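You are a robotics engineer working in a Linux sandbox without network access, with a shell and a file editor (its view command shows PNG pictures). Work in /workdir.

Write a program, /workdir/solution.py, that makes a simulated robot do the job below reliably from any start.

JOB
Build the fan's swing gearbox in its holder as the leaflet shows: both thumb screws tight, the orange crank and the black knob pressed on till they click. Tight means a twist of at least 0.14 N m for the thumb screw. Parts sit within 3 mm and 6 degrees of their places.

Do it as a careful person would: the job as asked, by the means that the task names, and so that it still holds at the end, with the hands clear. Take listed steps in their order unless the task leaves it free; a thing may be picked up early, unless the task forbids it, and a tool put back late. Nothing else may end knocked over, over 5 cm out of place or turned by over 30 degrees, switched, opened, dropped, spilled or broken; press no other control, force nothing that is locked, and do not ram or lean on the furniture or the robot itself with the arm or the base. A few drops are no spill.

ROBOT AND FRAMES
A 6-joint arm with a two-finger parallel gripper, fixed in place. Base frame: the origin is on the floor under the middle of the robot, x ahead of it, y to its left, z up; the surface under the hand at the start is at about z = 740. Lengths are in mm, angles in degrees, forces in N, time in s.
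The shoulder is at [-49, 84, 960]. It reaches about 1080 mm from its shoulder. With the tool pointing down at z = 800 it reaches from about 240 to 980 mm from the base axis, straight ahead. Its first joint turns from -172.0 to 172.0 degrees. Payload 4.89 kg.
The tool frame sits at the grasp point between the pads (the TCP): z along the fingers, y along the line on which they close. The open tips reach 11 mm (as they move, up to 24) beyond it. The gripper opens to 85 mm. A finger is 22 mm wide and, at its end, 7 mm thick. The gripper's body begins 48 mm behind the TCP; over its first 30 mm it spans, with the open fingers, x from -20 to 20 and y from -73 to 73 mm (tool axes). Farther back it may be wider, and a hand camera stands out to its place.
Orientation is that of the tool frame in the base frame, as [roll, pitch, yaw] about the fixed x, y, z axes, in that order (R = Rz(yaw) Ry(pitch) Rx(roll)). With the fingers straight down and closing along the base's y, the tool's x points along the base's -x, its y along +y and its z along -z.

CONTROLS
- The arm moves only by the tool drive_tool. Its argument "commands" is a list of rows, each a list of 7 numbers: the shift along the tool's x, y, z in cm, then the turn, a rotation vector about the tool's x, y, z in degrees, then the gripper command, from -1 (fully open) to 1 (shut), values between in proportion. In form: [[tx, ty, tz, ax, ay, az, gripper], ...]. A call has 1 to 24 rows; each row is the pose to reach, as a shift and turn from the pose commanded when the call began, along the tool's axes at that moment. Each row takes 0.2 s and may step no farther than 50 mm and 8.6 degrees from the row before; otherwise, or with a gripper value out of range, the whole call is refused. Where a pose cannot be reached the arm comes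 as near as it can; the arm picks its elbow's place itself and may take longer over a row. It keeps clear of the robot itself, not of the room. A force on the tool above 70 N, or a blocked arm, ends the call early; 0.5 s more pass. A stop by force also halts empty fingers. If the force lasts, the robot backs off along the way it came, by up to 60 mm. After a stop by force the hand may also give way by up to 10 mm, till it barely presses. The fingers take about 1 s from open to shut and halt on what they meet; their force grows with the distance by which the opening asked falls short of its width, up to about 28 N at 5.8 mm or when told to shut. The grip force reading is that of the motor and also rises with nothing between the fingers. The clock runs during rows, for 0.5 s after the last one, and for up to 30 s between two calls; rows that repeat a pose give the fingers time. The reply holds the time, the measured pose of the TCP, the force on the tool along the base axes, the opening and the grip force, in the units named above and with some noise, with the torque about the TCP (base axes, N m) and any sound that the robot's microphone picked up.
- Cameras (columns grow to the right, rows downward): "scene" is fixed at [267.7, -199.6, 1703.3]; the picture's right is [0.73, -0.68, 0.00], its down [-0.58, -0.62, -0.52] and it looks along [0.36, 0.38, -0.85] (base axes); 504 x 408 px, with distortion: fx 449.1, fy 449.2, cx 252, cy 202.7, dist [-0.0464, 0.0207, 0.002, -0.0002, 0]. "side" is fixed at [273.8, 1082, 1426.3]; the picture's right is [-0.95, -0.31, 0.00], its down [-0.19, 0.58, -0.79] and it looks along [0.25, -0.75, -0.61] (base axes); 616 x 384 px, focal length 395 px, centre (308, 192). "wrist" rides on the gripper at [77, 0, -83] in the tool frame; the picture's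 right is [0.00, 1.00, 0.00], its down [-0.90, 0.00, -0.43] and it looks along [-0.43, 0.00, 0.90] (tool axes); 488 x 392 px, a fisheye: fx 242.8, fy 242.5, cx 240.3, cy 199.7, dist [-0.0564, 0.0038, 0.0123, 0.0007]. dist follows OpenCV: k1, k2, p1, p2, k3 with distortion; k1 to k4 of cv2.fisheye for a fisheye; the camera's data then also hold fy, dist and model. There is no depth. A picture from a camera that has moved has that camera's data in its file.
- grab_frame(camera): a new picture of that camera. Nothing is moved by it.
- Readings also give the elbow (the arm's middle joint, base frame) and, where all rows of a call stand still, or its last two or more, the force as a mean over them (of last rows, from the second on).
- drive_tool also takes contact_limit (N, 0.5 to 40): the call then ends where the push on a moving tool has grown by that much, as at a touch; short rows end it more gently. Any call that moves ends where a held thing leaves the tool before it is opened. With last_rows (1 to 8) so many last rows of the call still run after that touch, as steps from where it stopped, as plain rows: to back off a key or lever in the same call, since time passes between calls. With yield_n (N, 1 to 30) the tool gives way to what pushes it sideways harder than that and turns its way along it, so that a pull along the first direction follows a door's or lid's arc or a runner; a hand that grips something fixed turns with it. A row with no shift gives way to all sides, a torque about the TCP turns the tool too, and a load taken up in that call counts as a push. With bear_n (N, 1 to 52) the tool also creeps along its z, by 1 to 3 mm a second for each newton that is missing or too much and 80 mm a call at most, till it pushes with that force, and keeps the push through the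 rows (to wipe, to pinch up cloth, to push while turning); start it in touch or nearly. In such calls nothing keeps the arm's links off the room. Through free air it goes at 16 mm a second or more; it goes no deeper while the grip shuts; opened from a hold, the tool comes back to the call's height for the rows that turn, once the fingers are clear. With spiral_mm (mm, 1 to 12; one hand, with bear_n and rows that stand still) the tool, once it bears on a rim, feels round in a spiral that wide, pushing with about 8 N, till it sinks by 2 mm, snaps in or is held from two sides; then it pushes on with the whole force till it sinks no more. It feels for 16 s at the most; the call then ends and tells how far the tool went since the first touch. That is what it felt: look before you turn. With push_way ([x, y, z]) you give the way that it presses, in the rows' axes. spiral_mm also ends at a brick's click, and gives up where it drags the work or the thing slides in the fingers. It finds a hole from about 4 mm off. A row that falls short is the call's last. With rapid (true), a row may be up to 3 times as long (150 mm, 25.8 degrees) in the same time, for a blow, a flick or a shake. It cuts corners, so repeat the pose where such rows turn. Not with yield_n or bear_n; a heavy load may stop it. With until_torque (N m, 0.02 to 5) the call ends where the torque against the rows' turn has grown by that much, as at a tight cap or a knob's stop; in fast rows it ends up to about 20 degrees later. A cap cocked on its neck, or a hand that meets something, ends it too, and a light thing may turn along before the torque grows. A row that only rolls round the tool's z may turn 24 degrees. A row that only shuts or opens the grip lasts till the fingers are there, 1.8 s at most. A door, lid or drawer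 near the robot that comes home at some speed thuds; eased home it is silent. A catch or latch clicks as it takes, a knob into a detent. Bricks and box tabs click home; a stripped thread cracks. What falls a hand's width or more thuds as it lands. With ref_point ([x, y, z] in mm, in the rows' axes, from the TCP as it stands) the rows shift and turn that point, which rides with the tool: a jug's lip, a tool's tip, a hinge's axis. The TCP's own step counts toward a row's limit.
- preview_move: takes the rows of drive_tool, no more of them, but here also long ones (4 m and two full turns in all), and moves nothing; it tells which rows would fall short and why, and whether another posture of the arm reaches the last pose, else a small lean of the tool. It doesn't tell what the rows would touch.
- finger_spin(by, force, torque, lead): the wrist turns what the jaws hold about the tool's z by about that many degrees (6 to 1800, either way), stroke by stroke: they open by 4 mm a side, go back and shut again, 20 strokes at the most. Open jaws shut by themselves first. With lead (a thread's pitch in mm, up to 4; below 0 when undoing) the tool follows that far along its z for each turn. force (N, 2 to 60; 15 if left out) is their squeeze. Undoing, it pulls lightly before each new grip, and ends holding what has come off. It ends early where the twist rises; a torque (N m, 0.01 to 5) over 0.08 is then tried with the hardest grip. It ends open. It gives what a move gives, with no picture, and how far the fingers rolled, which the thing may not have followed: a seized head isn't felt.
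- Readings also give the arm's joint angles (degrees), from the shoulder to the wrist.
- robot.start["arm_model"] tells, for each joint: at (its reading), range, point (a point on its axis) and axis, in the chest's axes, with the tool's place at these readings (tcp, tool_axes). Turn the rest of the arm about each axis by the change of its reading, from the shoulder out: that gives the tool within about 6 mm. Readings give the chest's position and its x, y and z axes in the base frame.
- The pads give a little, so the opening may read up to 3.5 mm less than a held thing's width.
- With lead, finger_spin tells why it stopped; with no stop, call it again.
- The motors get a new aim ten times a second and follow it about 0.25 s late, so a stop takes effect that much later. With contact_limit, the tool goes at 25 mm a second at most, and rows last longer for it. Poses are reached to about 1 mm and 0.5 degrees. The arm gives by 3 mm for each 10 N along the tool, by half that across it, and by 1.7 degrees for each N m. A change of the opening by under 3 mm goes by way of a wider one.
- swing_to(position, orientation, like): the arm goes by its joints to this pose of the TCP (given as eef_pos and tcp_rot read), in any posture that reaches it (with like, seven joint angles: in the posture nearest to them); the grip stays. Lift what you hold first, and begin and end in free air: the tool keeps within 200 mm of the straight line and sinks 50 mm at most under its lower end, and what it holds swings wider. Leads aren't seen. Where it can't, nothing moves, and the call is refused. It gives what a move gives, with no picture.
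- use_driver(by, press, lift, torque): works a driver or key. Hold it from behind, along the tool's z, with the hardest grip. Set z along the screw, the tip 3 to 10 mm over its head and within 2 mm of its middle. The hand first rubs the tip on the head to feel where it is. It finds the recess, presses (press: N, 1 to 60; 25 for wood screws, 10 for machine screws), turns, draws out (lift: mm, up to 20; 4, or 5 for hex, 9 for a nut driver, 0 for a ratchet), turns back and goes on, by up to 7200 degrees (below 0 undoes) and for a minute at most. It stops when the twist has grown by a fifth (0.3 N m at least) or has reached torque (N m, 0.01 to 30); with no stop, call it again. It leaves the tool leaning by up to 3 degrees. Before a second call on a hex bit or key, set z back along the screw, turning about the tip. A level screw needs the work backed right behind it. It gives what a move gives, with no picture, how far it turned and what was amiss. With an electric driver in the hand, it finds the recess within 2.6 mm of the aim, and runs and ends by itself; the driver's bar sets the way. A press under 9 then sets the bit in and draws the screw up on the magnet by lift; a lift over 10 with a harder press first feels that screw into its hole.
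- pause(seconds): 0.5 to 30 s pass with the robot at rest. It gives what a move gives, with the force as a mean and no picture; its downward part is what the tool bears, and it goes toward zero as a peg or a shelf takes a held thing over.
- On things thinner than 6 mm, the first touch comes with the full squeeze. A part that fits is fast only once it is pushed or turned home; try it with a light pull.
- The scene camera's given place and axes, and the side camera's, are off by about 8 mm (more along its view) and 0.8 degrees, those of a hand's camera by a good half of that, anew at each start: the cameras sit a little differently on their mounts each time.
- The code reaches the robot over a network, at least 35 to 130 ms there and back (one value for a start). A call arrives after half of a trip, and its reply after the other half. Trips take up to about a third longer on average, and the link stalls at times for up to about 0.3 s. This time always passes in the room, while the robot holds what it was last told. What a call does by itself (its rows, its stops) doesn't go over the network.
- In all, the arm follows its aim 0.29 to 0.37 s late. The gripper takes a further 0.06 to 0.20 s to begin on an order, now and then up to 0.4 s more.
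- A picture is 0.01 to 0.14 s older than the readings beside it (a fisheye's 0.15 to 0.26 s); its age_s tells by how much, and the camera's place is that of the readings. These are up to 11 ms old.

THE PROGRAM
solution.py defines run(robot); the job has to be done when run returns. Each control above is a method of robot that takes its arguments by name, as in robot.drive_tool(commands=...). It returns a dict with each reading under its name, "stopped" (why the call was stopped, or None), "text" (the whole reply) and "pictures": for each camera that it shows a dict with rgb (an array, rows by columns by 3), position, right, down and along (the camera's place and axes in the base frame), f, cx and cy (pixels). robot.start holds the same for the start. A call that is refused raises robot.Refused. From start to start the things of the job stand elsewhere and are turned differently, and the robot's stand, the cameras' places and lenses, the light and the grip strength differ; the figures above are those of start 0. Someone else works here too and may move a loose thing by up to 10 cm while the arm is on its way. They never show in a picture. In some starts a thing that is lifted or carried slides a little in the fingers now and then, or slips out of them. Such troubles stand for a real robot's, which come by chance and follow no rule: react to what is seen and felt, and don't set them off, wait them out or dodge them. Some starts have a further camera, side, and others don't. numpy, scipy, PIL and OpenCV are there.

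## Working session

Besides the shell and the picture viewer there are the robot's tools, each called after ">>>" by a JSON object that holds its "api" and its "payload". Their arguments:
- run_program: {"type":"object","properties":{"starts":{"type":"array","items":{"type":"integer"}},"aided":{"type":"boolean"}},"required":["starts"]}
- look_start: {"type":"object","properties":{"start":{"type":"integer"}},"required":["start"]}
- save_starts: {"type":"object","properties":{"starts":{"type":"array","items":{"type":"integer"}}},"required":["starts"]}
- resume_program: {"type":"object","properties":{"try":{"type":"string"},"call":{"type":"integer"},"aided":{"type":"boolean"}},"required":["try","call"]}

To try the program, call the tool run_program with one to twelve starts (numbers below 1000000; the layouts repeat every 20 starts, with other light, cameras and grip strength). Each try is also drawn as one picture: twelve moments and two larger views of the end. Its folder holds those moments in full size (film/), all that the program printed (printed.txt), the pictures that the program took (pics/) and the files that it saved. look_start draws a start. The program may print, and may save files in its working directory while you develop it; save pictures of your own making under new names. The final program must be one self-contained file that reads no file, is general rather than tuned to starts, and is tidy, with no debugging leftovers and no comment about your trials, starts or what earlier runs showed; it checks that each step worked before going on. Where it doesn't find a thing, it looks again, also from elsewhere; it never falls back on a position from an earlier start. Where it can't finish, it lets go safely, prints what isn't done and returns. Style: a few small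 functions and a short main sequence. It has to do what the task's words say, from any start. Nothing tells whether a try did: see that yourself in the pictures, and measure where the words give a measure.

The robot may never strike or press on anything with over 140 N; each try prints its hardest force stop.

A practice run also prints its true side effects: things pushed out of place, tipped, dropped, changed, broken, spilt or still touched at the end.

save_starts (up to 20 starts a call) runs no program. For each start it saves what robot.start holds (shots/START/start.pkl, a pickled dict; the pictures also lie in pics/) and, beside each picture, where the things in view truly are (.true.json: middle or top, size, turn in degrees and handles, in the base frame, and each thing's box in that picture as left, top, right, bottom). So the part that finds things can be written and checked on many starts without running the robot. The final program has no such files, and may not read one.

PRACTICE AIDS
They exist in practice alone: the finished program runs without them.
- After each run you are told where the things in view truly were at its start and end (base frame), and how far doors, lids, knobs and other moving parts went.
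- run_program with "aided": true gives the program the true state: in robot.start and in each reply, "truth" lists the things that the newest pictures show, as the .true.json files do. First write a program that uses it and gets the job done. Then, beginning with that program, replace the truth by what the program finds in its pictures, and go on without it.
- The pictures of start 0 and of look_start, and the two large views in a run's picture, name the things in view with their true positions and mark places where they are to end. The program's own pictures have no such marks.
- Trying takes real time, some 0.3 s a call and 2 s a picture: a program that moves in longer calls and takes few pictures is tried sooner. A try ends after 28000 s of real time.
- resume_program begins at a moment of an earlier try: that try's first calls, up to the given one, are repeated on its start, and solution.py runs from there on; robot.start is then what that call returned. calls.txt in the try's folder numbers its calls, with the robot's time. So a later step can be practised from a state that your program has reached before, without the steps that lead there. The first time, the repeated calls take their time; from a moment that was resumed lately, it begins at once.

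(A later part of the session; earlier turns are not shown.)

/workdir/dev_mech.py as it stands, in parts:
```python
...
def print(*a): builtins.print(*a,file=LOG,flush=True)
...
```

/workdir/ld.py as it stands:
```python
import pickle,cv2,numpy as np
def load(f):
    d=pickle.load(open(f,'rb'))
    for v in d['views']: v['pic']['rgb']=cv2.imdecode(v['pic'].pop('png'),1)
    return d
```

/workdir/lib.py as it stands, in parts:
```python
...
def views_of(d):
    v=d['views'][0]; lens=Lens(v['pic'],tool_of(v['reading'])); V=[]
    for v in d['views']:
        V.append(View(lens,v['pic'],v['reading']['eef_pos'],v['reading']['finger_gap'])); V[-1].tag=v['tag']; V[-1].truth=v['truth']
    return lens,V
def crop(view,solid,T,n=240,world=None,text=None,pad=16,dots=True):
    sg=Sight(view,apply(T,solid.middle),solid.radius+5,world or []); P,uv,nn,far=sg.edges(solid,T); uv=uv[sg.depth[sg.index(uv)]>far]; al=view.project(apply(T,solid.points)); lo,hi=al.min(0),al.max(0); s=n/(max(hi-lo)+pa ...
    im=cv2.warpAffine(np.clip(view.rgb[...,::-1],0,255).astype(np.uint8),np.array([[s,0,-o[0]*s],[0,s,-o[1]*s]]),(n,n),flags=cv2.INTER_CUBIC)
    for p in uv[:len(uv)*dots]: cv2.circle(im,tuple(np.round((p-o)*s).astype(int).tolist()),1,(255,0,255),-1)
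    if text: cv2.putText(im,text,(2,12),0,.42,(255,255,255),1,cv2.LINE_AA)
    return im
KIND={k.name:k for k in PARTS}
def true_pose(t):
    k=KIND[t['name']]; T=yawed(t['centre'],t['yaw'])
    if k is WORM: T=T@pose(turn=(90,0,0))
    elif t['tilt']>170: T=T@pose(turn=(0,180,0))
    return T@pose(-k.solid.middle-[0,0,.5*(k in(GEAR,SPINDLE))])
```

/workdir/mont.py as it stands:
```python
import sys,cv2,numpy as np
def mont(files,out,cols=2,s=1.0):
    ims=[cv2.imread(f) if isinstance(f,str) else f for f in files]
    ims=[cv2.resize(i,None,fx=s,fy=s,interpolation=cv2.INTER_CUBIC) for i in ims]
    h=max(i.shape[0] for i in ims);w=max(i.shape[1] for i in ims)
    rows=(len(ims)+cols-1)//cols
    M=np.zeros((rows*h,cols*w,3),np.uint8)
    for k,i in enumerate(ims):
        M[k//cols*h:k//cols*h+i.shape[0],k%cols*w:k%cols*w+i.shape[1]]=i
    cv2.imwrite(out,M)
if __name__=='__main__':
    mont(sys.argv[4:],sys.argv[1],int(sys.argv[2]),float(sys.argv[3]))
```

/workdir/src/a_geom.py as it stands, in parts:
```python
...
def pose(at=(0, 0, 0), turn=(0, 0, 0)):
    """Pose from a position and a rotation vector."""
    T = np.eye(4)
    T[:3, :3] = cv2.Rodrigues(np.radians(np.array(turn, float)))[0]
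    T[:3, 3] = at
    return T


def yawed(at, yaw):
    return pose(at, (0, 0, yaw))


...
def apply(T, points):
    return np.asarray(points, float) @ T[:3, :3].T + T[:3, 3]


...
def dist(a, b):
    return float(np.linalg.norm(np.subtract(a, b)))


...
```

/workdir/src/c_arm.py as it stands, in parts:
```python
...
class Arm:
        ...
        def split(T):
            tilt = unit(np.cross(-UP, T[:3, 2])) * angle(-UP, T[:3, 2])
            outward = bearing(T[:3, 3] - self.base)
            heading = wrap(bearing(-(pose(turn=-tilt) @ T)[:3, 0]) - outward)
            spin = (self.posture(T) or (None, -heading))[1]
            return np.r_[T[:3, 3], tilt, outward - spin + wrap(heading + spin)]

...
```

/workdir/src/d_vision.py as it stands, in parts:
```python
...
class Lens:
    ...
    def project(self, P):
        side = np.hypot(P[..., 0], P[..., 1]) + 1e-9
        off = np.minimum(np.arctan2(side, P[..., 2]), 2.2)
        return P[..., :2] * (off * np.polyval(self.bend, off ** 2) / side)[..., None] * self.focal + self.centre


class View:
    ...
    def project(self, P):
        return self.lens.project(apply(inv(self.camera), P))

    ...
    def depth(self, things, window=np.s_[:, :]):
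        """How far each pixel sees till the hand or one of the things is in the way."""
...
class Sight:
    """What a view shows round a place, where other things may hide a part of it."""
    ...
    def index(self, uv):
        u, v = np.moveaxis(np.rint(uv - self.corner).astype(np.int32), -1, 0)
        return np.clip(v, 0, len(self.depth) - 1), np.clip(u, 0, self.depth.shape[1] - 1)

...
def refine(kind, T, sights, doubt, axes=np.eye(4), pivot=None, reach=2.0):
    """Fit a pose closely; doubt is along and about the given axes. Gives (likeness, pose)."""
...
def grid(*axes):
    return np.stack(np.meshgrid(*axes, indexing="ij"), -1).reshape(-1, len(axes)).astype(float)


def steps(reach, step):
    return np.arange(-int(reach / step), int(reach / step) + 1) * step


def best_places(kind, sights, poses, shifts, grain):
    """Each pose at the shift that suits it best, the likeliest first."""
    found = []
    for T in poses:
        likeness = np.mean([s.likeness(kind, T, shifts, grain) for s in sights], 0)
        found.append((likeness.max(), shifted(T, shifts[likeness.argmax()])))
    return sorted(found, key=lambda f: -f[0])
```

```bash
cd /workdir && cat src/c_arm.py src/d_vision.py && cat lib.py
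```

```text
# ---------------------------------------------------------------- the arm

def tip_depth(gap):
    """How far the finger tips reach beyond the TCP at an opening."""
    return float(np.interp(gap, [0, 13, 25, 42, 59, 72, 85], [23.8, 23.9, 23.4, 21.8, 18.9, 15.5, 10.8]))


def hand_down(at, heading, lean=0.0):
    """Tool pose with the fingers down and the camera looking toward heading."""
    return yawed(at, heading) @ pose(turn=(0, 180 - lean, 0))


@functools.lru_cache(None)
def hand_solid(gap):
    """What the camera sees of the hand, in the tool frame."""
    tip, g = tip_depth(gap), gap / 2
    half = [(11, g, g + 7, tip - 38, tip), (7.5, g + 7, g + 13, tip - 45, tip - 6),
            (14, g + 2, g + 34, tip - 60, tip - 40), (19.5, g / 2, g + 16, tip - 75, tip - 42)]
    return Solid([Box(-x, x, *sorted((side * a, side * b)), z0, z1) for x, a, b, z0, z1 in half for side in (-1, 1)]
                 + [Box(-20, 20, -75, 75, -120, -48)])


def hand_balls(gap):
    """Balls (x, y, z, radius) that fill the hand, in the tool frame."""
    tip, g = tip_depth(gap), gap / 2
    half = [(x, g + 3.5, tip - z, 3.5) for x in (-8, -3, 3, 8) for z in (3.5, 9, 16, 24, 33)]
    half += [(x, g + 9.5, tip - z, 4) for x in (-4, 4) for z in (12, 20, 28, 36)]
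    half += [(x, g + y, tip - z, 7) for x in (-9, 9) for y, z in ((8, 46), (18, 52), (27, 52))]
    half += [(x, g / 2 + 14, tip - 66, 8) for x in (-12, 12)]
    half += [(0, g / 2 + 40, tip - 70, 15), (0, 25, -72, 21), (0, 54, -72, 21)]
    body = [(0, 0, z, 44) for z in (-112, -145, -180)] + [(-48, 0, -135, 30)]
    camera = [(82, 0, -93, 21), (60, 0, -118, 12)]
    return np.array(half + [(x, -y, z, r) for x, y, z, r in half] + body + camera, float)


class Arm:
    """Moves the tool and keeps track of the pose that it was last told."""

    def __init__(self, robot):
        self.robot, self.reading = robot, robot.start
        self.aim, self.opening, self.heard = self.tool, 85.0, ""
        model = robot.start["arm_model"]
        base, shoulder, _, elbow, wrist, bend, roll = np.array(model["point"])
        across, along = np.array(model["axis"][1]), np.array(model["axis"][6])
        roll = roll + (bend - roll) @ along * along
        self.base = base + robot.start["chest position"]
        self.offset, self.wrist_offset = (roll - base) @ across, (wrist - base) @ across
        self.hand_length, self.wrist_length = dist(roll, model["tcp"]), dist(roll, bend)
        self.length = sum(np.linalg.norm(np.cross(v, across)) for v in (elbow - shoulder, wrist - elbow))

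    @property
    def tool(self):
        turn = Rotation.from_euler("xyz", self.reading["tcp_rot"], degrees=True)
        return pose(self.reading["eef_pos"], turn.as_rotvec(degrees=True))

    @property
    def gap(self):
        return self.reading["finger_gap"]

    def posture(self, T):
        """Balls that fill the wrist and the last joint's angle for a tool pose; None if out of reach."""
        roll = T[:3, 3] - self.hand_length * T[:3, 2] - self.base
        if np.hypot(*roll[:2]) < self.offset + 100:
            return None
        first = np.arctan2(roll[1], roll[0]) - np.arcsin(self.offset / np.hypot(*roll[:2]))
        across = np.array([-np.sin(first), np.cos(first), 0])
        out = unit(np.cross(T[:3, 2], across))
        bend = roll - self.wrist_length * out
        stretch = bend - self.offset * across
        spin = np.degrees(np.arctan2(T[:3, 1] @ out, -T[:3, 0] @ out))
        if not 200 < np.linalg.norm(stretch) < self.length - 8 or abs(spin) > 169 or abs(T[:3, 2] @ across) > 0.9:
            return None
        wrist = stretch + self.wrist_offset * across
        balls = [roll + 30 * T[:3, 2], roll - 20 * T[:3, 2], bend, wrist, wrist - 90 * unit(stretch)]
        return np.c_[np.array(balls) + self.base, [58] * 5], spin

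    def call(self, name, **arguments):
        self.reading = getattr(self.robot, name)(**arguments)
        self.heard += str(self.reading.get("heard", ""))
        return self.reading

    def drive(self, path, **options):
        """Go through tool poses, one a row. False if the arm was stopped on the way."""
        for first in range(0, len(path), 24):
            poses = path[first:first + 24]
            steps = [inv(self.aim) @ T for T in poses]
            rows = [[*map(float, S[:3, 3] / 10), *map(float, turn_of(S)), 1 - self.opening / 42.5] for S in steps]
            stopped = self.call("drive_tool", commands=rows, **options)["stopped"]
            self.track(poses[-1], dist(self.aim[:3, 3], poses[-1][:3, 3]), stopped or "bear_n" in options)
            if stopped:
                return False
        return True

    def track(self, goal, way, cut_short):
        """Single readings scatter round the told pose, so follow them only in part."""
        miss = inv(goal) @ self.tool
        if cut_short or np.linalg.norm(miss[:3, 3]) > 3 or np.linalg.norm(turn_of(miss)) > 1.5:
            self.aim = self.tool
        else:
            share = np.interp(way, [0, 1.5, 40, 300], [0, 0.3, 0.35, 0.7])
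            self.aim = goal @ pose(share * miss[:3, 3], min(share, 0.3) * turn_of(miss))

    def line(self, start, goal, step=40.0):
        """Poses on a straight way, turning the way round that the last joint allows."""
        def split(T):
            tilt = unit(np.cross(-UP, T[:3, 2])) * angle(-UP, T[:3, 2])
            outward = bearing(T[:3, 3] - self.base)
            heading = wrap(bearing(-(pose(turn=-tilt) @ T)[:3, 0]) - outward)
            spin = (self.posture(T) or (None, -heading))[1]
            return np.r_[T[:3, 3], tilt, outward - spin + wrap(heading + spin)]

        a, b = split(start), split(goal)
        n = int(max(dist(a[:3], b[:3]) / step, (dist(a[3:6], b[3:6]) + abs(a[6] - b[6])) / 7.5)) + 1
        return [pose(q[:3], q[3:6]) @ hand_down((0, 0, 0), q[6]) for q in np.linspace(a, b, n + 1)[1:]]

    def move(self, goal, step=40.0, rest=0, **options):
        return self.drive(self.line(self.aim, goal, step) + [goal] * rest, **options)

    def fingers(self, opening):
        self.opening = float(np.clip(opening, 0, 85))
        self.drive([self.aim] * 2)


# ---------------------------------------------------------------- pictures

TABLE_RGB = np.array([86.0, 134.0, 139.0], np.float32)
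COLOURS = {  # ranges of hue, saturation and brightness
    "table": [((174, 200), (0.24, 0.7), (40, 999))],
    "grey": [((-99, 399), (-1, 0.2), (50, 999))],
    "black": [((-99, 399), (-1, 0.18), (-99, 130)), ((165, 205), (0, 2), (-99, 55))],
    "red": [((-15, 15), (0.33, 2), (30, 999))],
    "orange": [((17, 33), (0.57, 2), (40, 999))],
    "wood": [((21, 36), (0.33, 0.65), (40, 999))],
    "brass": [((35, 125), (0.24, 2), (20, 999)), ((28, 40), (0.7, 2), (20, 999))],
    "yellow": [((44, 75), (0.38, 2), (40, 999))],
    "green": [((125, 169), (0.35, 2), (5, 999))],
    "blue": [((205, 240), (0.22, 2), (25, 999))],
}


class Lens:
    """The hand camera: its fisheye and its place on the tool."""

    def __init__(self, picture, tool):
        self.focal, self.centre = np.array([picture["f"], picture["fy"]]), np.array([picture["cx"], picture["cy"]])
        self.bend = np.r_[picture["dist"][::-1], 1]
        self.mount = inv(tool) @ self.told(picture)
        self.told_turn = self.mount[:3, :3].copy()
        rows, columns = np.indices(picture["rgb"].shape[:2])
        self.rays = self.ray(np.dstack([columns, rows]))

    @staticmethod
    def told(picture):
        axes = Rotation.from_matrix(np.array([picture[k] for k in ("right", "down", "along")]).T)
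        return pose(picture["position"], axes.as_rotvec(degrees=True))

    def ray(self, uv):
        flat, table = (uv - self.centre) / self.focal, np.linspace(0, 2.2, 200)
        off = np.interp(np.linalg.norm(flat, axis=-1, keepdims=True), table * np.polyval(self.bend, table ** 2), table)
        return np.concatenate([unit(flat) * np.sin(off), np.cos(off)], -1)

    def project(self, P):
        side = np.hypot(P[..., 0], P[..., 1]) + 1e-9
        off = np.minimum(np.arctan2(side, P[..., 2]), 2.2)
        return P[..., :2] * (off * np.polyval(self.bend, off ** 2) / side)[..., None] * self.focal + self.centre


class View:
    """A picture of the hand camera, with its colours balanced on the table."""

    def __init__(self, lens, picture, tcp, gap):
        self.lens, self.raw, self.gap = lens, picture["rgb"], gap
        self.tool = pose(tcp)
        self.tool[:3, :3] = lens.told(picture)[:3, :3] @ lens.told_turn.T
        some = self.raw[::4, ::4].reshape(-1, 3).astype(np.float32)
        teal = some[(some[:, 1:].min(1) > 1.1 * some[:, 0] + 8) & (some[:, 2] < 1.4 * some[:, 1])]
        self.rgb = self.raw * (TABLE_RGB / np.median(teal if len(teal) > 100 else some + 1, axis=0))

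    @property
    def camera(self):
        return self.tool @ self.lens.mount

    @property
    def eye(self):
        return self.camera[:3, 3]

    def project(self, P):
        return self.lens.project(apply(inv(self.camera), P))

    def coloured(self, colour, window=np.s_[:, :]):
        """How well each pixel has the colour, from 0 to 1."""
        hsv = cv2.cvtColor(cv2.GaussianBlur(self.rgb[window], (0, 0), 0.6), cv2.COLOR_RGB2HSV)
        hsv[..., 0] = (hsv[..., 0] + 60) % 360 - 60
        inside = [np.minimum(hsv - lo, hi - hsv) / [5, 0.08, 20] for lo, hi in map(np.transpose, COLOURS[colour])]
        return np.float32(np.clip(np.max(np.min(inside, 3), 0) + 0.5, 0, 1))

    def window(self, points, rim=3):
        uv, size = self.project(points), np.array(self.rgb.shape[1::-1])
        lo = np.clip(uv.min(0).astype(int) - rim, 0, size - 2)
        hi = np.clip(uv.max(0).astype(int) + rim + 1, lo + 2, size)
        return np.s_[lo[1]:hi[1], lo[0]:hi[0]]

    def depth(self, things, window=np.s_[:, :]):
        """How far each pixel sees till the hand or one of the things is in the way."""
        depth = np.zeros(self.rgb.shape[:2], np.float32)
        depth[window] = np.where(self.lens.rays[window][..., 2] > 0.47, 1e4, 0)
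        for solid, T in [(hand_solid(round(self.gap, 1)), self.tool)] + [(t.kind.solid, t.pose) for t in things]:
            part = self.window(apply(T, solid.points))
            open_, camera = depth[part] > 0, inv(T) @ self.camera
            if open_.any():
                hits = solid.cast(camera[:3, 3], self.lens.rays[part][open_] @ camera[:3, :3].T)
                depth[part][open_] = np.minimum(depth[part][open_], hits)
        return depth[window]

    def nearest_edges(self, uv, normals, reach):
        """Along each normal: how many pixels off the likeliest edge lies, and its strength."""
        steps = np.arange(-reach - 1, reach + 1.01, 0.25)
        line = uv[:, None] + steps[:, None] * normals[:, None]
        aside = (normals[:, ::-1] * [1, -1])[:, None]
        profile = sum(cv2.remap(self.rgb, np.float32(line + k * aside), None, cv2.INTER_CUBIC) for k in (-1, 0, 1))
        slope = np.linalg.norm(ndimage.gaussian_filter1d(profile, 2, axis=1, order=1, mode="nearest"), axis=2) * 4 / 3
        before, here, after = slope[:, :-2], slope[:, 1:-1], slope[:, 2:]
        peaks = (here >= before) & (here > after) & (abs(steps[1:-1]) <= reach)
        merit = peaks * np.sqrt(here) * np.exp(-(steps[1:-1] / reach) ** 2)
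        best = np.arange(len(uv)), merit.argmax(1)
        shift = (before - after)[best] / np.minimum((before - 2 * here + after)[best], -1e-6) / 8
        return (steps[1:-1][best[1]] + shift) * peaks[best], here[best] * peaks[best]


class Sight:
    """What a view shows round a place, where other things may hide a part of it."""

    def __init__(self, view, centre, radius, others):
        self.view, self.centre = view, centre
        self.scale = view.lens.focal[0] / dist(centre, view.eye)
        self.window = view.window(centre + radius * unit(list(itertools.product((-1, 0, 1), repeat=3))))
        self.corner = np.array([self.window[1].start, self.window[0].start])
        self.depth = ndimage.minimum_filter(view.depth(others, self.window), 3, mode="constant")
        self.maps = {}

    def index(self, uv):
        u, v = np.moveaxis(np.rint(uv - self.corner).astype(np.int32), -1, 0)
        return np.clip(v, 0, len(self.depth) - 1), np.clip(u, 0, self.depth.shape[1] - 1)

    def edges(self, solid, T):
        """A solid's edge points that face the camera: in its frame, as pixels, their normals and their distance."""
        eye = apply(inv(T), self.view.eye)
        P, tangents = solid.outline(eye)
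        far = np.linalg.norm(P - eye, axis=1)
        shown = solid.cast(eye, unit(P - eye)) > far - 0.7
        uv, ahead = self.view.project(apply(T, [P[shown], (P + 0.1 * tangents)[shown]]))
        return P[shown], uv, unit(ahead - uv)[:, ::-1] * [1, -1], far[shown] - 3

    def evidence(self, colour, grain):
        """Maps from 0 to 1: edges in eight directions, the colour, and its absence."""
        if (colour, grain) not in self.maps:
            blur = max(0.6, grain * self.scale / 2)
            smooth = cv2.GaussianBlur(np.sqrt(self.view.rgb[self.window] + 10), (0, 0), blur)
            down, right = np.gradient(smooth, axis=(0, 1))
            slopes = np.array([np.linalg.norm(right * np.cos(a) + down * np.sin(a), axis=2) for a in np.arange(8) * np.pi / 8])
            slopes = np.maximum(slopes - np.roll(slopes, 4, 0), 0) * np.hypot(blur, 1)
            nearby = ndimage.maximum_filter(slopes.max(0), 2 * int(blur + 1.5) + 1)
            tint = self.view.coloured(colour, self.window)
            self.maps[colour, grain] = np.float32([*np.minimum(slopes / (0.3 + 0.5 * nearby), 1), tint, 1 - tint])
        return self.maps[colour, grain]

    def likeness(self, kind, T, shifts, grain):
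        """How well the picture agrees with the thing at T, for each of the shifts; 1 at best."""
        P, uv, normals, far = self.edges(kind.solid, T)
        layers = np.rint(np.arctan2(normals[:, 1], normals[:, 0]) * 8 / np.pi).astype(int) % 8
        aside = max(1.5, 1.2 * grain * self.scale) * normals[::2]
        beside = np.vstack([uv[::2] + aside, uv[::2] - aside])
        camera = inv(T) @ self.view.camera
        outside = np.isinf(kind.solid.cast(camera[:3, 3], self.view.lens.ray(beside) @ camera[:3, :3].T))
        layers, far = np.r_[layers, 8 + outside], np.r_[far, far[::2], far[::2]]
        group = np.maximum(layers - 7, 0)
        middle = apply(T, kind.solid.middle)
        slide = self.view.project(middle + shifts) - self.view.project(middle)
        where = self.index(np.vstack([uv, beside]) + slide[:, None])
        shown = self.depth[where] > far + (shifts @ unit(middle - self.view.eye))[:, None]
        values = np.where(shown, self.evidence(kind.colour, grain)[(layers, *where)], np.array([0.35, 0.5, 0.8])[group])
        return (values @ (1 / np.bincount(group)[group]) - 1) / 2


def fit_edges(solid, sights, place, doubt, reaches):
    """Find the x (about 0, give or take doubt) for which the solid at place(x, view) lies on the pictures' edges."""
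    x, prior = np.zeros(len(doubt)), np.diag(1 / np.square(doubt))
    for reach in reaches:
        rows = []
        for sight in sights:
            view = sight.view
            P, uv, normals, far = sight.edges(solid, place(x, view))
            moved = [view.project(apply(place(x + e, view), P)) for e in 1e-3 * np.eye(len(x))]
            off, strength = view.nearest_edges(uv, normals, reach)
            rows.append(np.c_[((moved - uv) * normals).sum(2).T * 1e3, off, strength][sight.depth[sight.index(uv)] > far])
        J, (off, strength) = np.vstack(rows)[:, :-2], np.vstack(rows)[:, -2:].T
        step = 0 * x
        for _ in range(6):
            weight = np.clip((strength - 2) / 12, 0, 1) / (1 + ((off - J @ step) / (0.45 * reach)) ** 2) ** 2
            step = np.linalg.solve(J.T @ (J * weight[:, None]) + prior, J.T @ (weight * off) - prior @ x)
        x = x + step
    return x


def calibrate(lens, views, holder):
    """Correct the camera's mount from views of the holder; gives the holder's pose."""
    def place(x, view):
        return view.camera @ inv(view.camera @ pose(x[:3], x[3:6])) @ holder @ yawed(x[6:9], x[9])

    sights = [Sight(view, holder[:3, 3], 120, []) for view in views]
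    x = fit_edges(PLATE, sights, place, [5, 5, 5, 1, 1, 1, 10, 10, 3, 5], (14, 14, 10, 10, 7, 5, 3, 2, 1.5, 1.2, 1))
    lens.mount = lens.mount @ pose(x[:3], x[3:6])
    return holder @ yawed(x[6:9], x[9])


def refine(kind, T, sights, doubt, axes=np.eye(4), pivot=None, reach=2.0):
    """Fit a pose closely; doubt is along and about the given axes. Gives (likeness, pose)."""
    frame = pose(apply(T, kind.solid.middle if pivot is None else pivot), turn_of(axes))

    def place(x, view=None):
        return frame @ pose(x[:3], x[3:]) @ inv(frame) @ T

    reaches = np.geomspace(max(reach * max(s.scale for s in sights), 2), 1.3, 4 + int(reach / 1.5))
    T = place(fit_edges(kind.solid, sights, place, doubt, reaches))
    return float(np.mean([s.likeness(kind, T, np.zeros((1, 3)), 0.8) for s in sights])), T


def grid(*axes):
    return np.stack(np.meshgrid(*axes, indexing="ij"), -1).reshape(-1, len(axes)).astype(float)


def steps(reach, step):
    return np.arange(-int(reach / step), int(reach / step) + 1) * step


def best_places(kind, sights, poses, shifts, grain):
    """Each pose at the shift that suits it best, the likeliest first."""
    found = []
    for T in poses:
        likeness = np.mean([s.likeness(kind, T, shifts, grain) for s in sights], 0)
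        found.append((likeness.max(), shifted(T, shifts[likeness.argmax()])))
    return sorted(found, key=lambda f: -f[0])
from ld import *
from mont import mont
import glob,time
for f in sorted(glob.glob('/workdir/src/[a-z]_*.py')): exec(compile(open(f).read(),f,'exec'))
np.set_printoptions(precision=2,suppress=True,linewidth=200)
def tool_of(r): return pose(r['eef_pos'],Rotation.from_euler('xyz',r['tcp_rot'],degrees=True).as_rotvec(degrees=True))
def views_of(d):
    v=d['views'][0]; lens=Lens(v['pic'],tool_of(v['reading'])); V=[]
    for v in d['views']:
        V.append(View(lens,v['pic'],v['reading']['eef_pos'],v['reading']['finger_gap'])); V[-1].tag=v['tag']; V[-1].truth=v['truth']
    return lens,V
def crop(view,solid,T,n=240,world=None,text=None,pad=16,dots=True):
    sg=Sight(view,apply(T,solid.middle),solid.radius+5,world or []); P,uv,nn,far=sg.edges(solid,T); uv=uv[sg.depth[sg.index(uv)]>far]; al=view.project(apply(T,solid.points)); lo,hi=al.min(0),al.max(0); s=n/(max(hi-lo)+pad); o=(lo+hi)/2-n/2/s
    im=cv2.warpAffine(np.clip(view.rgb[...,::-1],0,255).astype(np.uint8),np.array([[s,0,-o[0]*s],[0,s,-o[1]*s]]),(n,n),flags=cv2.INTER_CUBIC)
    for p in uv[:len(uv)*dots]: cv2.circle(im,tuple(np.round((p-o)*s).astype(int).tolist()),1,(255,0,255),-1)
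    if text: cv2.putText(im,text,(2,12),0,.42,(255,255,255),1,cv2.LINE_AA)
    return im
KIND={k.name:k for k in PARTS}
def true_pose(t):
    k=KIND[t['name']]; T=yawed(t['centre'],t['yaw'])
    if k is WORM: T=T@pose(turn=(90,0,0))
    elif t['tilt']>170: T=T@pose(turn=(0,180,0))
    return T@pose(-k.solid.middle-[0,0,.5*(k in(GEAR,SPINDLE))])
```

```bash
cd /workdir && cat ld.py mont.py tab.py t4.py && cat dev_head.py && ls runs && ls shots/0 shots/0/pics && cat shots/0/pics/000_scene.true.json | head -80
```

```text
import pickle,cv2,numpy as np
def load(f):
    d=pickle.load(open(f,'rb'))
    for v in d['views']: v['pic']['rgb']=cv2.imdecode(v['pic'].pop('png'),1)
    return d
import sys,cv2,numpy as np
def mont(files,out,cols=2,s=1.0):
    ims=[cv2.imread(f) if isinstance(f,str) else f for f in files]
    ims=[cv2.resize(i,None,fx=s,fy=s,interpolation=cv2.INTER_CUBIC) for i in ims]
    h=max(i.shape[0] for i in ims);w=max(i.shape[1] for i in ims)
    rows=(len(ims)+cols-1)//cols
    M=np.zeros((rows*h,cols*w,3),np.uint8)
    for k,i in enumerate(ims):
        M[k//cols*h:k//cols*h+i.shape[0],k%cols*w:k%cols*w+i.shape[1]]=i
    cv2.imwrite(out,M)
if __name__=='__main__':
    mont(sys.argv[4:],sys.argv[1],int(sys.argv[2]),float(sys.argv[3]))
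import json,pickle,glob
from collections import defaultdict
def truth(s):
    T=[]
    for f in sorted(glob.glob(f'shots/{s}/pics/*.true.json')):
        for t in json.load(open(f))['things']:
            if not any(u['name']==t['name'] and u['centre']==t['centre'] for u in T): T.append(t)
    return T
if __name__=='__main__':
    by=defaultdict(list)
    for s in range(20):
        d=pickle.load(open(f'shots/{s}/start.pkl','rb'))
        T=truth(s)
        print(s,len(T),d['eef_pos'],d['tcp_rot'],d['chest position'],d['joint angles'],[(c,p['rgb'].shape[:2],p['f'],p.get('model')) for c,p in d['pictures'].items()])
        for t in T: by[t['name']].append((s,t))
    for n,l in by.items():
        print(n)
        for s,t in l: print('  ',s,t['centre'],t['size'],t['yaw'],t['tilt'],t['foot_top_z'],{k:v for k,v in t.items() if k not in('name','centre','size','yaw','tilt','foot_top_z','box')} or '')
from lib import *
ims=[];out={}
for s in(0,1,2,5):
    d=load(f'runs/006_start{s}/data.pkl'); lens,V=views_of(d); m0=lens.mount.copy(); t=time.time()
    H=calibrate(lens,[v for v in V if v.tag=='cal'],d['H']@yawed((3,-3,0),2))
    print(s,H[:3,3],turn_of(H),(inv(m0)@lens.mount)[:3,3],turn_of(inv(m0)@lens.mount),time.time()-t); out[s]=(lens.mount,H)
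    # top-down maps
    X,Y=np.meshgrid(np.arange(-700,450,1.5),np.arange(400,-330,-1.5))
    for k in(0,8):
        uv=V[k].project(apply(H,np.dstack([X,Y,0*X-10]))); ims.append(cv2.remap(V[k].raw[...,::-1].copy(),np.float32(uv),None,cv2.INTER_LINEAR))
pickle.dump(out,open('cal.pkl','wb'))
mont(ims[:6],'v/a.png',2)

import pickle
def run(robot):
    arm=Arm(robot); out=[]
    def snap(tag):
        r=robot.grab_frame(camera='wrist'); pic=dict(r['pictures']['wrist']); pic['png']=cv2.imencode('.png',pic.pop('rgb'))[1]
        out.append(dict(tag=tag,pic=pic,reading={k:v for k,v in arm.reading.items() if k not in('pictures','truth')},truth=r['truth']))
        pickle.dump(dict(views=out,truth=T,H=H),open('data.pkl','wb'))
        return r['truth']
    T=list(robot.start['truth'])
    H=yawed((610.3,251.1,750),-89.6); head=bearing(H[:3,1])
    def say(tag):
        r=arm.reading; print('  ',tag,'tcp(H)',apply(inv(H),r['eef_pos']).round(1),'F',r['ft_force'],'gap',r['finger_gap'],'gf',r['grip_force'],'|',(r['stopped'] or '')[:50],{k:v for k,v in r.items() if not k.startswith('stopped') and k not in('stopped','text','time_s','eef_pos','tcp_rot','ft_force','mean force','ft_torque','finger_gap','grip_force','joint angles','elbow',"joints allow a turn about the tool's z of",'chest position','chest axes','pictures','truth')})
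    def where(tr,name,p):
        c=[t for t in tr if t['name']==name]
        if not c: print('   not seen'); return
        t=min(c,key=lambda t:dist(t['centre'],p)); print('   truth(H)',apply(inv(H),t['centre']).round(1),'tool',apply(inv(arm.tool),t['centre']).round(1),t['yaw'],t['tilt']); return t
    def travel(G,z=860):
        A=shifted(arm.aim,(0,0,max(0,z-arm.aim[2,3]))); B=shifted(G,(0,0,max(0,z-G[2,3])))
        arm.move(A); arm.move(B); arm.move(G,rest=2)
002_start0
003_start0
004_start0
005_start0
006_start0
006_start1
006_start2
006_start4
006_start5
006_start9
007_start0
008_start0
009_start0
010_start100
010_start120
010_start20
010_start40
010_start60
010_start80
011_start100
011_start120
012_start0
013_start0
shots/0:
pics
start.pkl

shots/0/pics:
000_scene.json
000_scene.png
000_scene.true.json
000_side.json
000_side.png
000_side.true.json
000_wrist.json
000_wrist.png
000_wrist.true.json
{"time_s": 0.0, "things": [{"name": "gear case", "centre": [441.0, 519.0, 759.0], "size": [116.0, 62.0, 38.0], "yaw": 129.0, "tilt": 0, "foot_top_z": [740.0, 778.0], "box": [87, 167, 132, 197]}, {"name": "brass bush", "centre": [723.0, 156.0, 746.0], "size": [12.0, 11.0, 12.0], "yaw": -82.0, "tilt": 0, "foot_top_z": [740.0, 752.0], "box": [287, 203, 291, 209]}, {"name": "brass bush", "centre": [361.0, 199.0, 746.0], "size": [12.0, 11.0, 12.0], "yaw": -68.0, "tilt": 0, "foot_top_z": [740.0, 752.0], "box": [160, 288, 166, 295]}, {"name": "worm saddle", "centre": [611.0, 528.0, 750.0], "size": [17.0, 8.0, 20.0], "yaw": -69.0, "tilt": 0, "foot_top_z": [740.0, 760.0], "box": [157, 142, 165, 150]}, {"name": "worm saddle", "centre": [587.0, 616.0, 750.0], "size": [17.0, 8.0, 20.0], "yaw": -35.0, "tilt": 0, "foot_top_z": [740.0, 760.0], "box": [132, 130, 139, 137]}, {"name": "large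 gear", "centre": [498.0, 225.0, 767.0], "size": [37.0, 37.0, 55.0], "yaw": 86.0, "tilt": 0, "foot_top_z": [740.0, 795.0], "box": [193, 235, 210, 252]}, {"name": "clutch spindle", "centre": [700.0, 30.0, 780.0], "size": [14.0, 14.0, 62.0], "yaw": -90.0, "tilt": 0, "foot_top_z": [749.0, 811.0], "box": [318, 231, 325, 245]}, {"name": "worm wheel", "centre": [834.0, 76.0, 743.0], "size": [29.0, 29.0, 7.0], "yaw": 34.0, "tilt": 0, "foot_top_z": [740.0, 747.0], "box": [336, 194, 349, 206]}, {"name": "clutch collar", "centre": [610.0, 377.0, 743.0], "size": [18.0, 17.0, 7.0], "yaw": -71.0, "tilt": 0, "foot_top_z": [740.0, 747.0], "box": [194, 177, 200, 184]}, {"name": "gear sleeve", "centre": [772.0, -116.0, 747.0], "size": [12.0, 11.0, 15.0], "yaw": 51.0, "tilt": 0, "foot_top_z": [740.0, 755.0], "box": [386, 262, 393, 269]}, {"name": "worm shaft", "centre": [660.0, 591.0, 756.0], "size": [10.0, 74.0, 10.0], "yaw": -90.0, "tilt": 15, "foot_top_z": [750.0, 762.0], "box": [150, 115, 172, 131]}, {"name": "gearbox cover", "centre": [547.0, 687.0, 746.0], "size": [116.0, 56.0, 12.0], "yaw": -168.0, "tilt": 0, "foot_top_z": [740.0, 752.0], "box": [92, 116, 128, 144]}, {"name": "thumb screw", "centre": [466.0, 47.0, 755.0], "size": [22.0, 22.0, 31.0], "yaw": 175.0, "tilt": 0, "foot_top_z": [740.0, 771.0], "box": [238, 298, 249, 310]}, {"name": "thumb screw", "centre": [625.0, -7.0, 755.0], "size": [22.0, 22.0, 31.0], "yaw": -27.0, "tilt": 0, "foot_top_z": [740.0, 771.0], "box": [307, 268, 317, 278]}, {"name": "pull knob", "centre": [470.0, 329.0, 751.0], "size": [19.0, 19.0, 21.0], "yaw": -22.0, "tilt": 0, "foot_top_z": [740.0, 761.0], "box": [161, 219, 169, 228]}, {"name": "swing crank", "centre": [492.0, 158.0, 749.0], "size": [26.0, 25.0, 17.0], "yaw": 53.0, "tilt": 0, "foot_top_z":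 [740.0, 757.0], "box": [213, 259, 225, 272]}]}
```

View /workdir/start0/pics/000_wrist.png

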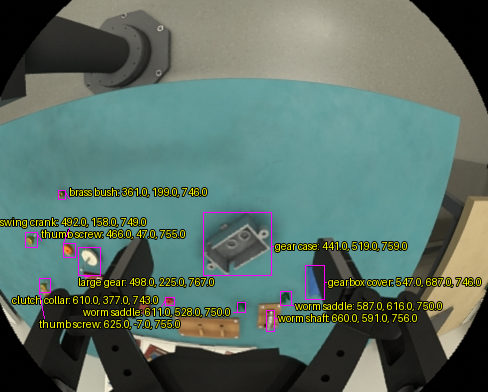

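View /workdir/start0/pics/000_scene.png

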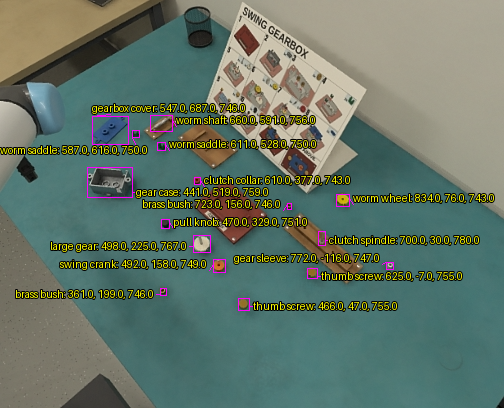

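```bash
cd /workdir && cat dev_collect.py && cat > t9.py <<'E'
from lib import *
d=load('runs/006_start1/data.pkl'); lens,V=views_of(d)
print([v.tag for v in V])
mont([np.clip(v.rgb[...,::-1],0,255).astype(np.uint8) for v in V[:9]],'v/a.png',3)
print(d.keys()); print(d['truth'][:3])
E
python3 t9.py; ls runs/006_start4 runs/006_start9; python3 -c "
import pickle
d=pickle.load(open('shots/0/start.pkl','rb'));print(d.keys());print(d['arm_model']);print(d['text'])"
```

```text
import pickle
def run(robot):
    arm=Arm(robot); out=[]
    def snap(tag):
        r=robot.grab_frame(camera='wrist'); pic=dict(r['pictures']['wrist']); pic['png']=cv2.imencode('.png',pic.pop('rgb'))[1]
        out.append(dict(tag=tag,pic=pic,reading={k:v for k,v in arm.reading.items() if k not in('pictures','truth')}))
        for t in r['truth']:
            if not any(u['name']==t['name'] and dist(u['centre'],t['centre'])<3 for u in T): T.append(t)
        out[-1]['truth']=r['truth']
    T=list(robot.start['truth'])
    sp=[t for t in T if 'spindle' in t['name']][0]
    H=yawed([*sp['centre'][:2],750],sp['yaw'])@pose((-220.2,-90.1,0)); h=H[:3,3]; head=bearing(H[:3,1])
    az=bearing(h-arm.base)
    arm.move(hand_down([*(arm.base+unit((h-arm.base)*[1,1,0])*560)[:2],1040],az),rest=2); snap('high')
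    for x,y in [(-330,-90),(-110,-90),(110,-90),(300,-90),(300,130),(110,130),(-110,130),(-330,130)]:
        p=apply(H,(x,y,160)); d=(p-arm.base)*[1,1,0]; r=np.linalg.norm(d); p-=unit(d)*max(0,r-860)
        arm.move(hand_down(p,head),rest=2); snap('survey')
    for a,lean in [(0,0),(-80,0),(-140,0),(-80,25),(0,25),(80,25),(80,0),(130,0)]:
        G=hand_down(h,az+a,lean); G=shifted(G@pose((-40,0,-85)),(0,0,0)); G[2,3]=max(G[2,3],838)
        arm.move(G,rest=2); snap('cal')
    todo=[t for t in T if t['name'] not in('leaflet',) and t['size'][2]<70]
    todo.sort(key=lambda t:-bearing(t['centre']))
    for t in todo:
        c=np.array(t['centre']); d=(c-arm.base)*[1,1,0]; r=np.linalg.norm(d)
        for back in (60,0):
            for lean in (0,10,20,30,40):
                G=hand_down(c,head if lean==0 else bearing(d),lean)@pose((-back,0,-35-t['size'][2]/2-(20 if lean>20 else 0)))
                if arm.posture(G) and arm.posture(shifted(G,(0,0,max(0,835-G[2,3])))): break
            else: continue
            A=shifted(arm.aim,(0,0,max(0,835-arm.aim[2,3]))); B=shifted(G,(0,0,max(0,835-G[2,3])))
            arm.drive((arm.line(arm.aim,A)+arm.line(A,B)+arm.line(B,G) if back else arm.line(arm.aim,G))+[G]*2); snap((t['name'],t['centre'],back))
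    pickle.dump(dict(views=out,truth=T,H=H),open('data.pkl','wb'))
['high', 'survey', 'survey', 'survey', 'survey', 'survey', 'survey', 'survey', 'survey', 'cal', 'cal', 'cal', 'cal', 'cal', 'cal', 'cal', 'cal', ('brass bush', [6.0, 887.0, 746.0], 60), ('brass bush', [6.0, 887.0, 746.0], 0), ('gear case', [24.0, 570.0, 759.0], 60), ('gear case', [24.0, 570.0, 759.0], 0), ('worm shaft', [49.0, 955.0, 756.0], 60), ('worm shaft', [49.0, 955.0, 756.0], 0), ('worm saddle', [128.0, 747.0, 750.0], 60), ('worm saddle', [128.0, 747.0, 750.0], 0), ('gearbox cover', [213.0, 859.0, 756.0], 60), ('gearbox cover', [213.0, 859.0, 756.0], 0), ('worm saddle', [282.0, 903.0, 750.0], 60), ('worm saddle', [282.0, 903.0, 750.0], 0), ('worm wheel', [233.0, 560.0, 743.0], 60), ('worm wheel', [233.0, 560.0, 743.0], 0), ('brass bush', [367.0, 787.0, 746.0], 60), ('brass bush', [367.0, 787.0, 746.0], 0), ('pull knob', [370.0, 735.0, 751.0], 60), ('pull knob', [370.0, 735.0, 751.0], 0), ('thumb screw', [348.0, 656.0, 755.0], 60), ('thumb screw', [348.0, 656.0, 755.0], 0), ('swing crank', [262.0, 388.0, 749.0], 60), ('swing crank', [262.0, 388.0, 749.0], 0), ('thumb screw', [342.0, 491.0, 755.0], 60), ('thumb screw', [342.0, 491.0, 755.0], 0), ('clutch spindle', [474.0, 587.0, 780.0], 60), ('clutch spindle', [474.0, 587.0, 780.0], 0), ('large gear', [380.0, 421.0, 767.0], 60), ('large gear', [380.0, 421.0, 767.0], 0), ('gear sleeve', [462.0, 471.0, 747.0], 60), ('gear sleeve', [462.0, 471.0, 747.0], 0), ('clutch collar', [426.0, 380.0, 743.0], 60), ('clutch collar', [426.0, 380.0, 743.0], 0)]
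dict_keys(['views', 'truth', 'H'])
[{'name': 'gear case', 'centre': [24.0, 570.0, 759.0], 'size': [116.0, 62.0, 38.0], 'yaw': -66.0, 'tilt': 0, 'foot_top_z': [740.0, 778.0]}, {'name': 'brass bush', 'centre': [367.0, 787.0, 746.0], 'size': [12.0, 11.0, 12.0], 'yaw': -17.0, 'tilt': 0, 'foot_top_z': [740.0, 752.0]}, {'name': 'brass bush', 'centre': [6.0, 887.0, 746.0], 'size': [12.0, 11.0, 12.0], 'yaw': -71.0, 'tilt': 0, 'foot_top_z': [740.0, 752.0]}]
runs/006_start4:
calls.txt
film
film.png
pics
printed.txt
solution.py

runs/006_start9:
calls.txt
film
film.png
pics
printed.txt
solution.py
dict_keys(['stopped', 'text', 'time_s', 'eef_pos', 'tcp_rot', 'ft_force', 'ft_torque', 'finger_gap', 'grip_force', 'joint angles', 'elbow', 'chest position', 'chest axes', 'pictures', 'arm_model'])
{'at': [52.25, 12.94, 0.0, 99.86, 112.81, 90.0, 52.2], 'range': [[-170.0, 170.0], [-95.0, 112.0], [0.0, 0.0], [2.0, 164.0], [-66.0, 273.0], [-170.0, 170.0], [-175.0, 175.0]], 'point': [[60.0, 0.0, 0.0], [-49.1, 84.5, 0.0], [-49.1, 84.5, 0.0], [112.8, 79.6, 414.2], [334.0, 365.3, 262.3], [233.6, 443.0, 262.3], [294.8, 522.1, 162.3]], 'axis': [[0.0, 0.0, 1.0], [-0.7906, 0.6123, 0.0], [0.0, 0.0, 0.0], [-0.7906, 0.6123, 0.0], [0.7906, -0.6123, 0.0], [-0.6123, -0.7906, -0.0001], [0.0001, 0.0, -1.0]], 'slides': [False, False, False, False, False, False, False], 'tcp': [294.9, 522.1, 20.2], 'tool_axes': [[-1.0, -0.0008, -0.0001], [-0.0008, 1.0, 0.0], [0.0001, 0.0, -1.0]]}
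time_s: 0.0
eef_pos: [294.7, 522.2, 980.3]
tcp_rot: [180.0, 0.0, -179.9]
ft_force: [0.1, -0.2, 0.8]
ft_torque: [0.01, -0.06, 0.03]
finger_gap: 85.2
grip_force: 0.0
joint angles: [52.2, 12.9, 0.0, 99.9, 112.8, 90.0, 52.2]
elbow: [113.8, 81.9, 1376.8]
chest position: [-0.1, -0.1, 960.1]
chest axes: [[1.0, 0.0004, 0.0], [-0.0004, 1.0, 0.0], [0.0, 0.0, 1.0]]
```

View /workdir/v/a.png

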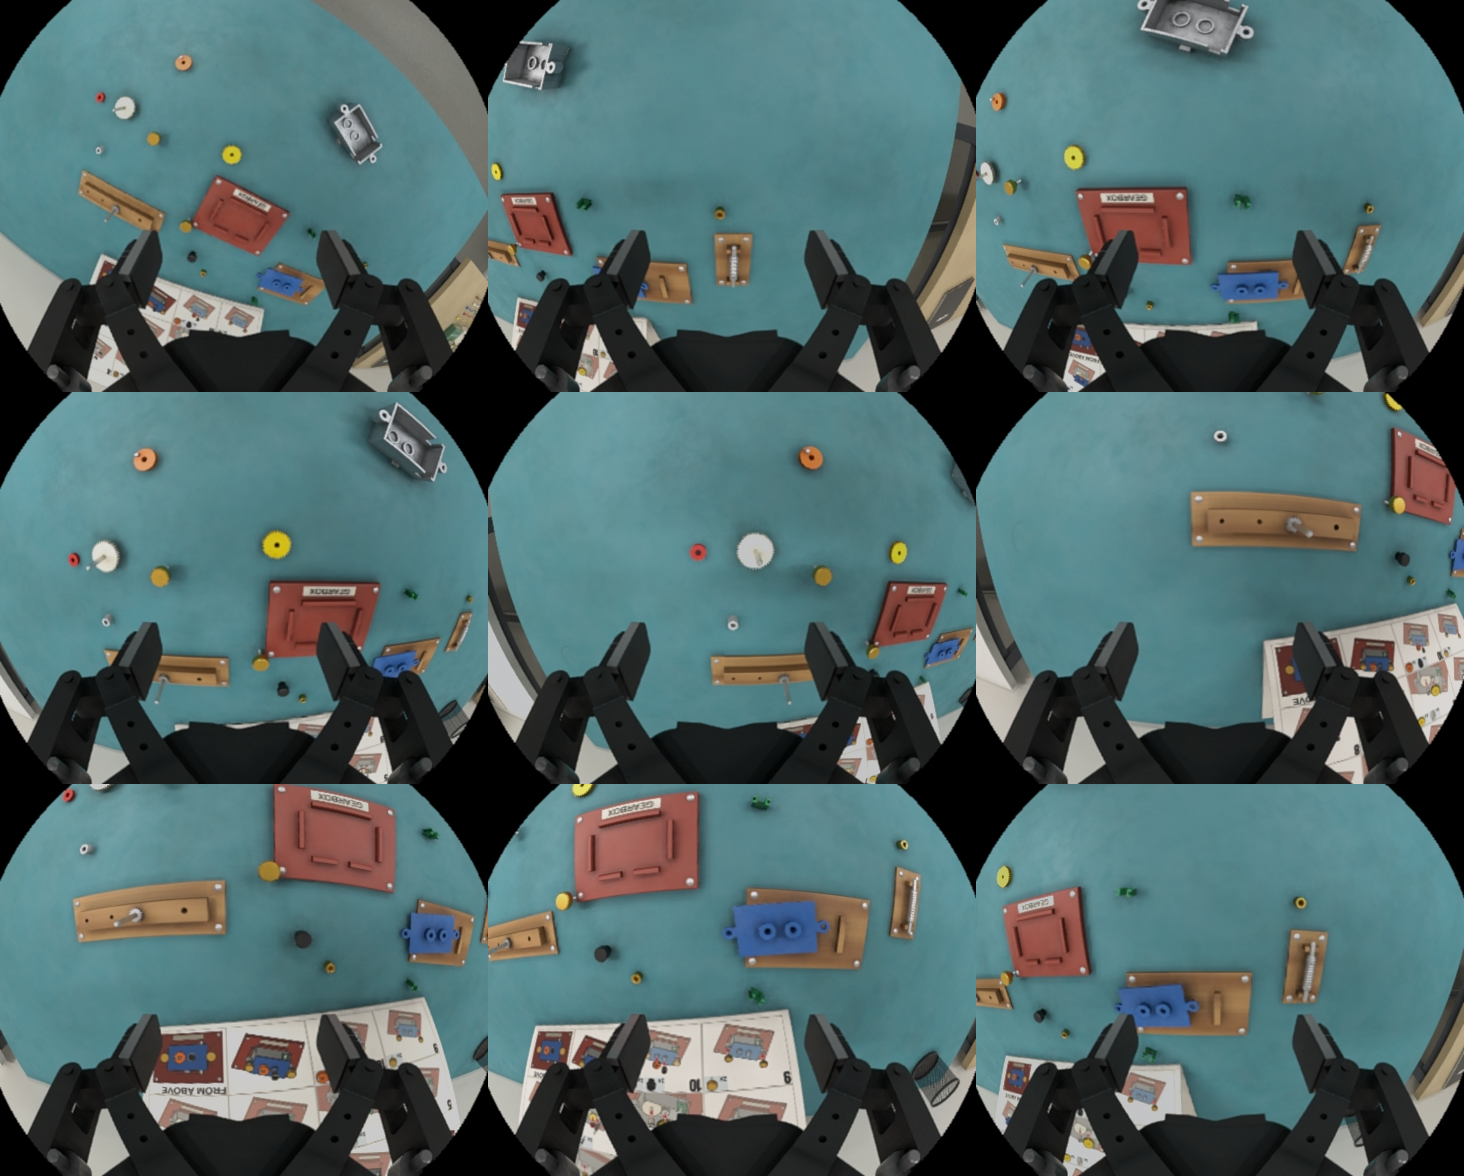

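```bash
cd /workdir && cat > t10.py <<'E'
from lib import *
cal=pickle.load(open('cal.pkl','rb'))
for s in (0,1):
    d=load(f'runs/006_start{s}/data.pkl'); lens,V=views_of(d); lens.mount,H=cal[s]
    S=[v for v in V if v.tag=='survey']; ims=[]
    for t in d['truth']:
        if t['name'] not in KIND: continue
        k=KIND[t['name']]; T=true_pose(t); c=np.array(t['centre'])
        t0=time.time()
        sg=[Sight(v,c,k.solid.radius+25,[]) for v in sorted(S,key=lambda v:dist(v.eye,c))]
        sg=[g for g in sg if g.depth[g.index(g.view.project(c))]>dist(c,g.view.eye)][:3]
        t1=time.time(); out=[]
        for k2 in PARTS:
            if k2.colour!=k.colour and {k2.colour,k.colour}!={'brass','yellow'}: continue
            R=k2.rests[k2 is WORM]
            yaws=[0] if k2.lathed and k2 is not WORM else range(0,360,10)
            z=-apply(R,k2.solid.points)[:,2].min()
            P=[yawed((*c[:2],740),a)@pose([*-apply(R,k2.solid.middle)[:2],z])@R for a in yaws]
            b=best_places(k2,sg,P,grid(steps(6,1.5),steps(6,1.5),[0,5,10]),1.5)[0]
            l,T2=refine(k2,b[1],sg,[3,3,3,.1,.1,10])
            out.append(f"{'*' if k2 is k else ''}{k2.name.split()[-1]} {b[0]:.2f}/{l:.2f}")
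            if k2 is k: err=apply(T2,k.solid.middle)-apply(T,k.solid.middle); ims+=[crop(g.view,k.solid,T2,150) for g in sg[:2]]
        print(t['name'],len(sg),err,out,'%.2f %.2f'%(t1-t0,time.time()-t1))
    mont(ims,f'v/a{s}.png',8)
E
python3 t10.py
```

```text
gear case 3 [0.37 0.68 0.16] ['*case 0.59/0.61', 'spindle 0.19/0.17', 'gear 0.23/0.21', 'sleeve 0.21/0.20', 'shaft 0.26/0.22'] 0.01 2.26
brass bush 3 [0.23 0.56 0.15] ['*bush 0.72/0.75', 'wheel 0.21/0.21', 'screw 0.18/0.16'] 0.01 0.11
brass bush 3 [ 0.06  0.54 -0.28] ['*bush 0.82/0.84', 'wheel 0.23/0.22', 'screw 0.18/0.18'] 0.00 0.10
worm saddle 3 [0.98 0.54 1.  ] ['*saddle 0.54/0.57'] 0.01 0.38
worm saddle 3 [0.59 0.55 0.82] ['*saddle 0.57/0.61'] 0.01 0.38
large gear 3 [-0.21  0.55  0.96] ['case 0.25/0.24', 'spindle 0.19/0.19', '*gear 0.83/0.82', 'sleeve 0.15/0.13', 'shaft 0.19/0.15'] 0.00 2.20
clutch spindle 3 [ 0.68  0.32 -0.97] ['case 0.24/0.20', '*spindle 0.58/0.54', 'gear 0.20/0.17', 'sleeve 0.41/0.44', 'shaft 0.16/0.13'] 0.02 2.18
worm wheel 3 [1.31 0.31 1.22] ['bush 0.33/0.31', '*wheel 0.86/0.87', 'screw 0.17/0.20'] 0.02 0.10
clutch collar 3 [0.77 0.79 0.6 ] ['*collar 0.87/0.90'] 0.01 0.04
gear sleeve 3 [ 0.49 -0.43  1.32] ['case 0.21/0.21', 'spindle 0.47/0.42', 'gear 0.14/0.14', '*sleeve 0.76/0.80', 'shaft 0.16/0.17'] 0.01 2.12
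worm shaft 3 [ 1.73  1.16 -1.74] ['case 0.25/0.21', 'spindle 0.25/0.23', 'gear 0.21/0.20', 'sleeve 0.37/0.38', '*shaft 0.58/0.50'] 0.02 2.07
gearbox cover 3 [ 0.15 -0.44  2.03] ['*cover 0.61/0.71'] 0.01 0.99
thumb screw 3 [ 0.32  0.76 -0.03] ['bush 0.34/0.33', 'wheel 0.20/0.19', '*screw 0.87/0.85'] 0.00 0.11
thumb screw 3 [0.37 0.32 0.89] ['bush 0.32/0.30', 'wheel 0.20/0.20', '*screw 0.77/0.80'] 0.01 0.11
pull knob 3 [-0.2   0.29 -0.37] ['*knob 0.87/0.85'] 0.00 0.04
swing crank 3 [0.21 0.57 0.6 ] ['*crank 0.80/0.83'] 0.00 0.33
gear case 3 [ 0.28  0.06 -1.63] ['*case 0.47/0.48', 'spindle 0.18/0.17', 'gear 0.20/0.21', 'sleeve 0.18/0.18', 'shaft 0.23/0.23'] 0.00 2.27
brass bush 3 [-0.6   1.34  0.2 ] ['*bush 0.71/0.74', 'wheel 0.18/0.17', 'screw 0.15/0.13'] 0.01 0.11
brass bush 3 [-1.32  0.15 -0.64] ['*bush 0.78/0.72', 'wheel 0.21/0.19', 'screw 0.20/0.21'] 0.01 0.12
worm saddle 3 [-1.86  1.    0.8 ] ['*saddle 0.52/0.51'] 0.02 0.40
worm saddle 3 [ 0.46 -0.12 -1.49] ['*saddle 0.58/0.54'] 0.01 0.40
large gear 3 [-0.37  1.77  0.4 ] ['case 0.27/0.26', 'spindle 0.21/0.21', '*gear 0.70/0.69', 'sleeve 0.19/0.18', 'shaft 0.18/0.14'] 0.00 2.18
clutch spindle 3 [-0.81 -0.7   0.12] ['case 0.17/0.16', '*spindle 0.53/0.43', 'gear 0.23/0.21', 'sleeve 0.43/0.38', 'shaft 0.17/0.17'] 0.02 2.17
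worm wheel 3 [-0.03  0.71  0.67] ['bush 0.25/0.22', '*wheel 0.80/0.80', 'screw 0.21/0.20'] 0.00 0.12
clutch collar 2 [ 2.41  1.15 -1.15] ['*collar 0.84/0.83'] 0.00 0.03
gear sleeve 3 [-0.48  0.19  2.04] ['case 0.19/0.19', 'spindle 0.34/0.29', 'gear 0.15/0.14', '*sleeve 0.66/0.61', 'shaft 0.14/0.12'] 0.01 2.22
worm shaft 3 [-1.61 -0.51  0.37] ['case 0.23/0.23', 'spindle 0.25/0.25', 'gear 0.19/0.19', 'sleeve 0.38/0.38', '*shaft 0.45/0.56'] 0.02 2.41
gearbox cover 3 [-0.8   0.14  1.31] ['*cover 0.55/0.59'] 0.05 1.19
thumb screw 3 [ 0.49  0.71 -0.96] ['bush 0.30/0.30', 'wheel 0.20/0.18', '*screw 0.66/0.65'] 0.02 0.13
thumb screw 3 [ 1.69  1.7  -1.95] ['bush 0.34/0.36', 'wheel 0.20/0.19', '*screw 0.76/0.68'] 0.00 0.13
pull knob 3 [-0.52  0.07 -1.24] ['*knob 0.69/0.68'] 0.02 0.05
swing crank 3 [-0.41 -1.37 -0.72] ['*crank 0.50/0.48'] 0.00 0.39
```

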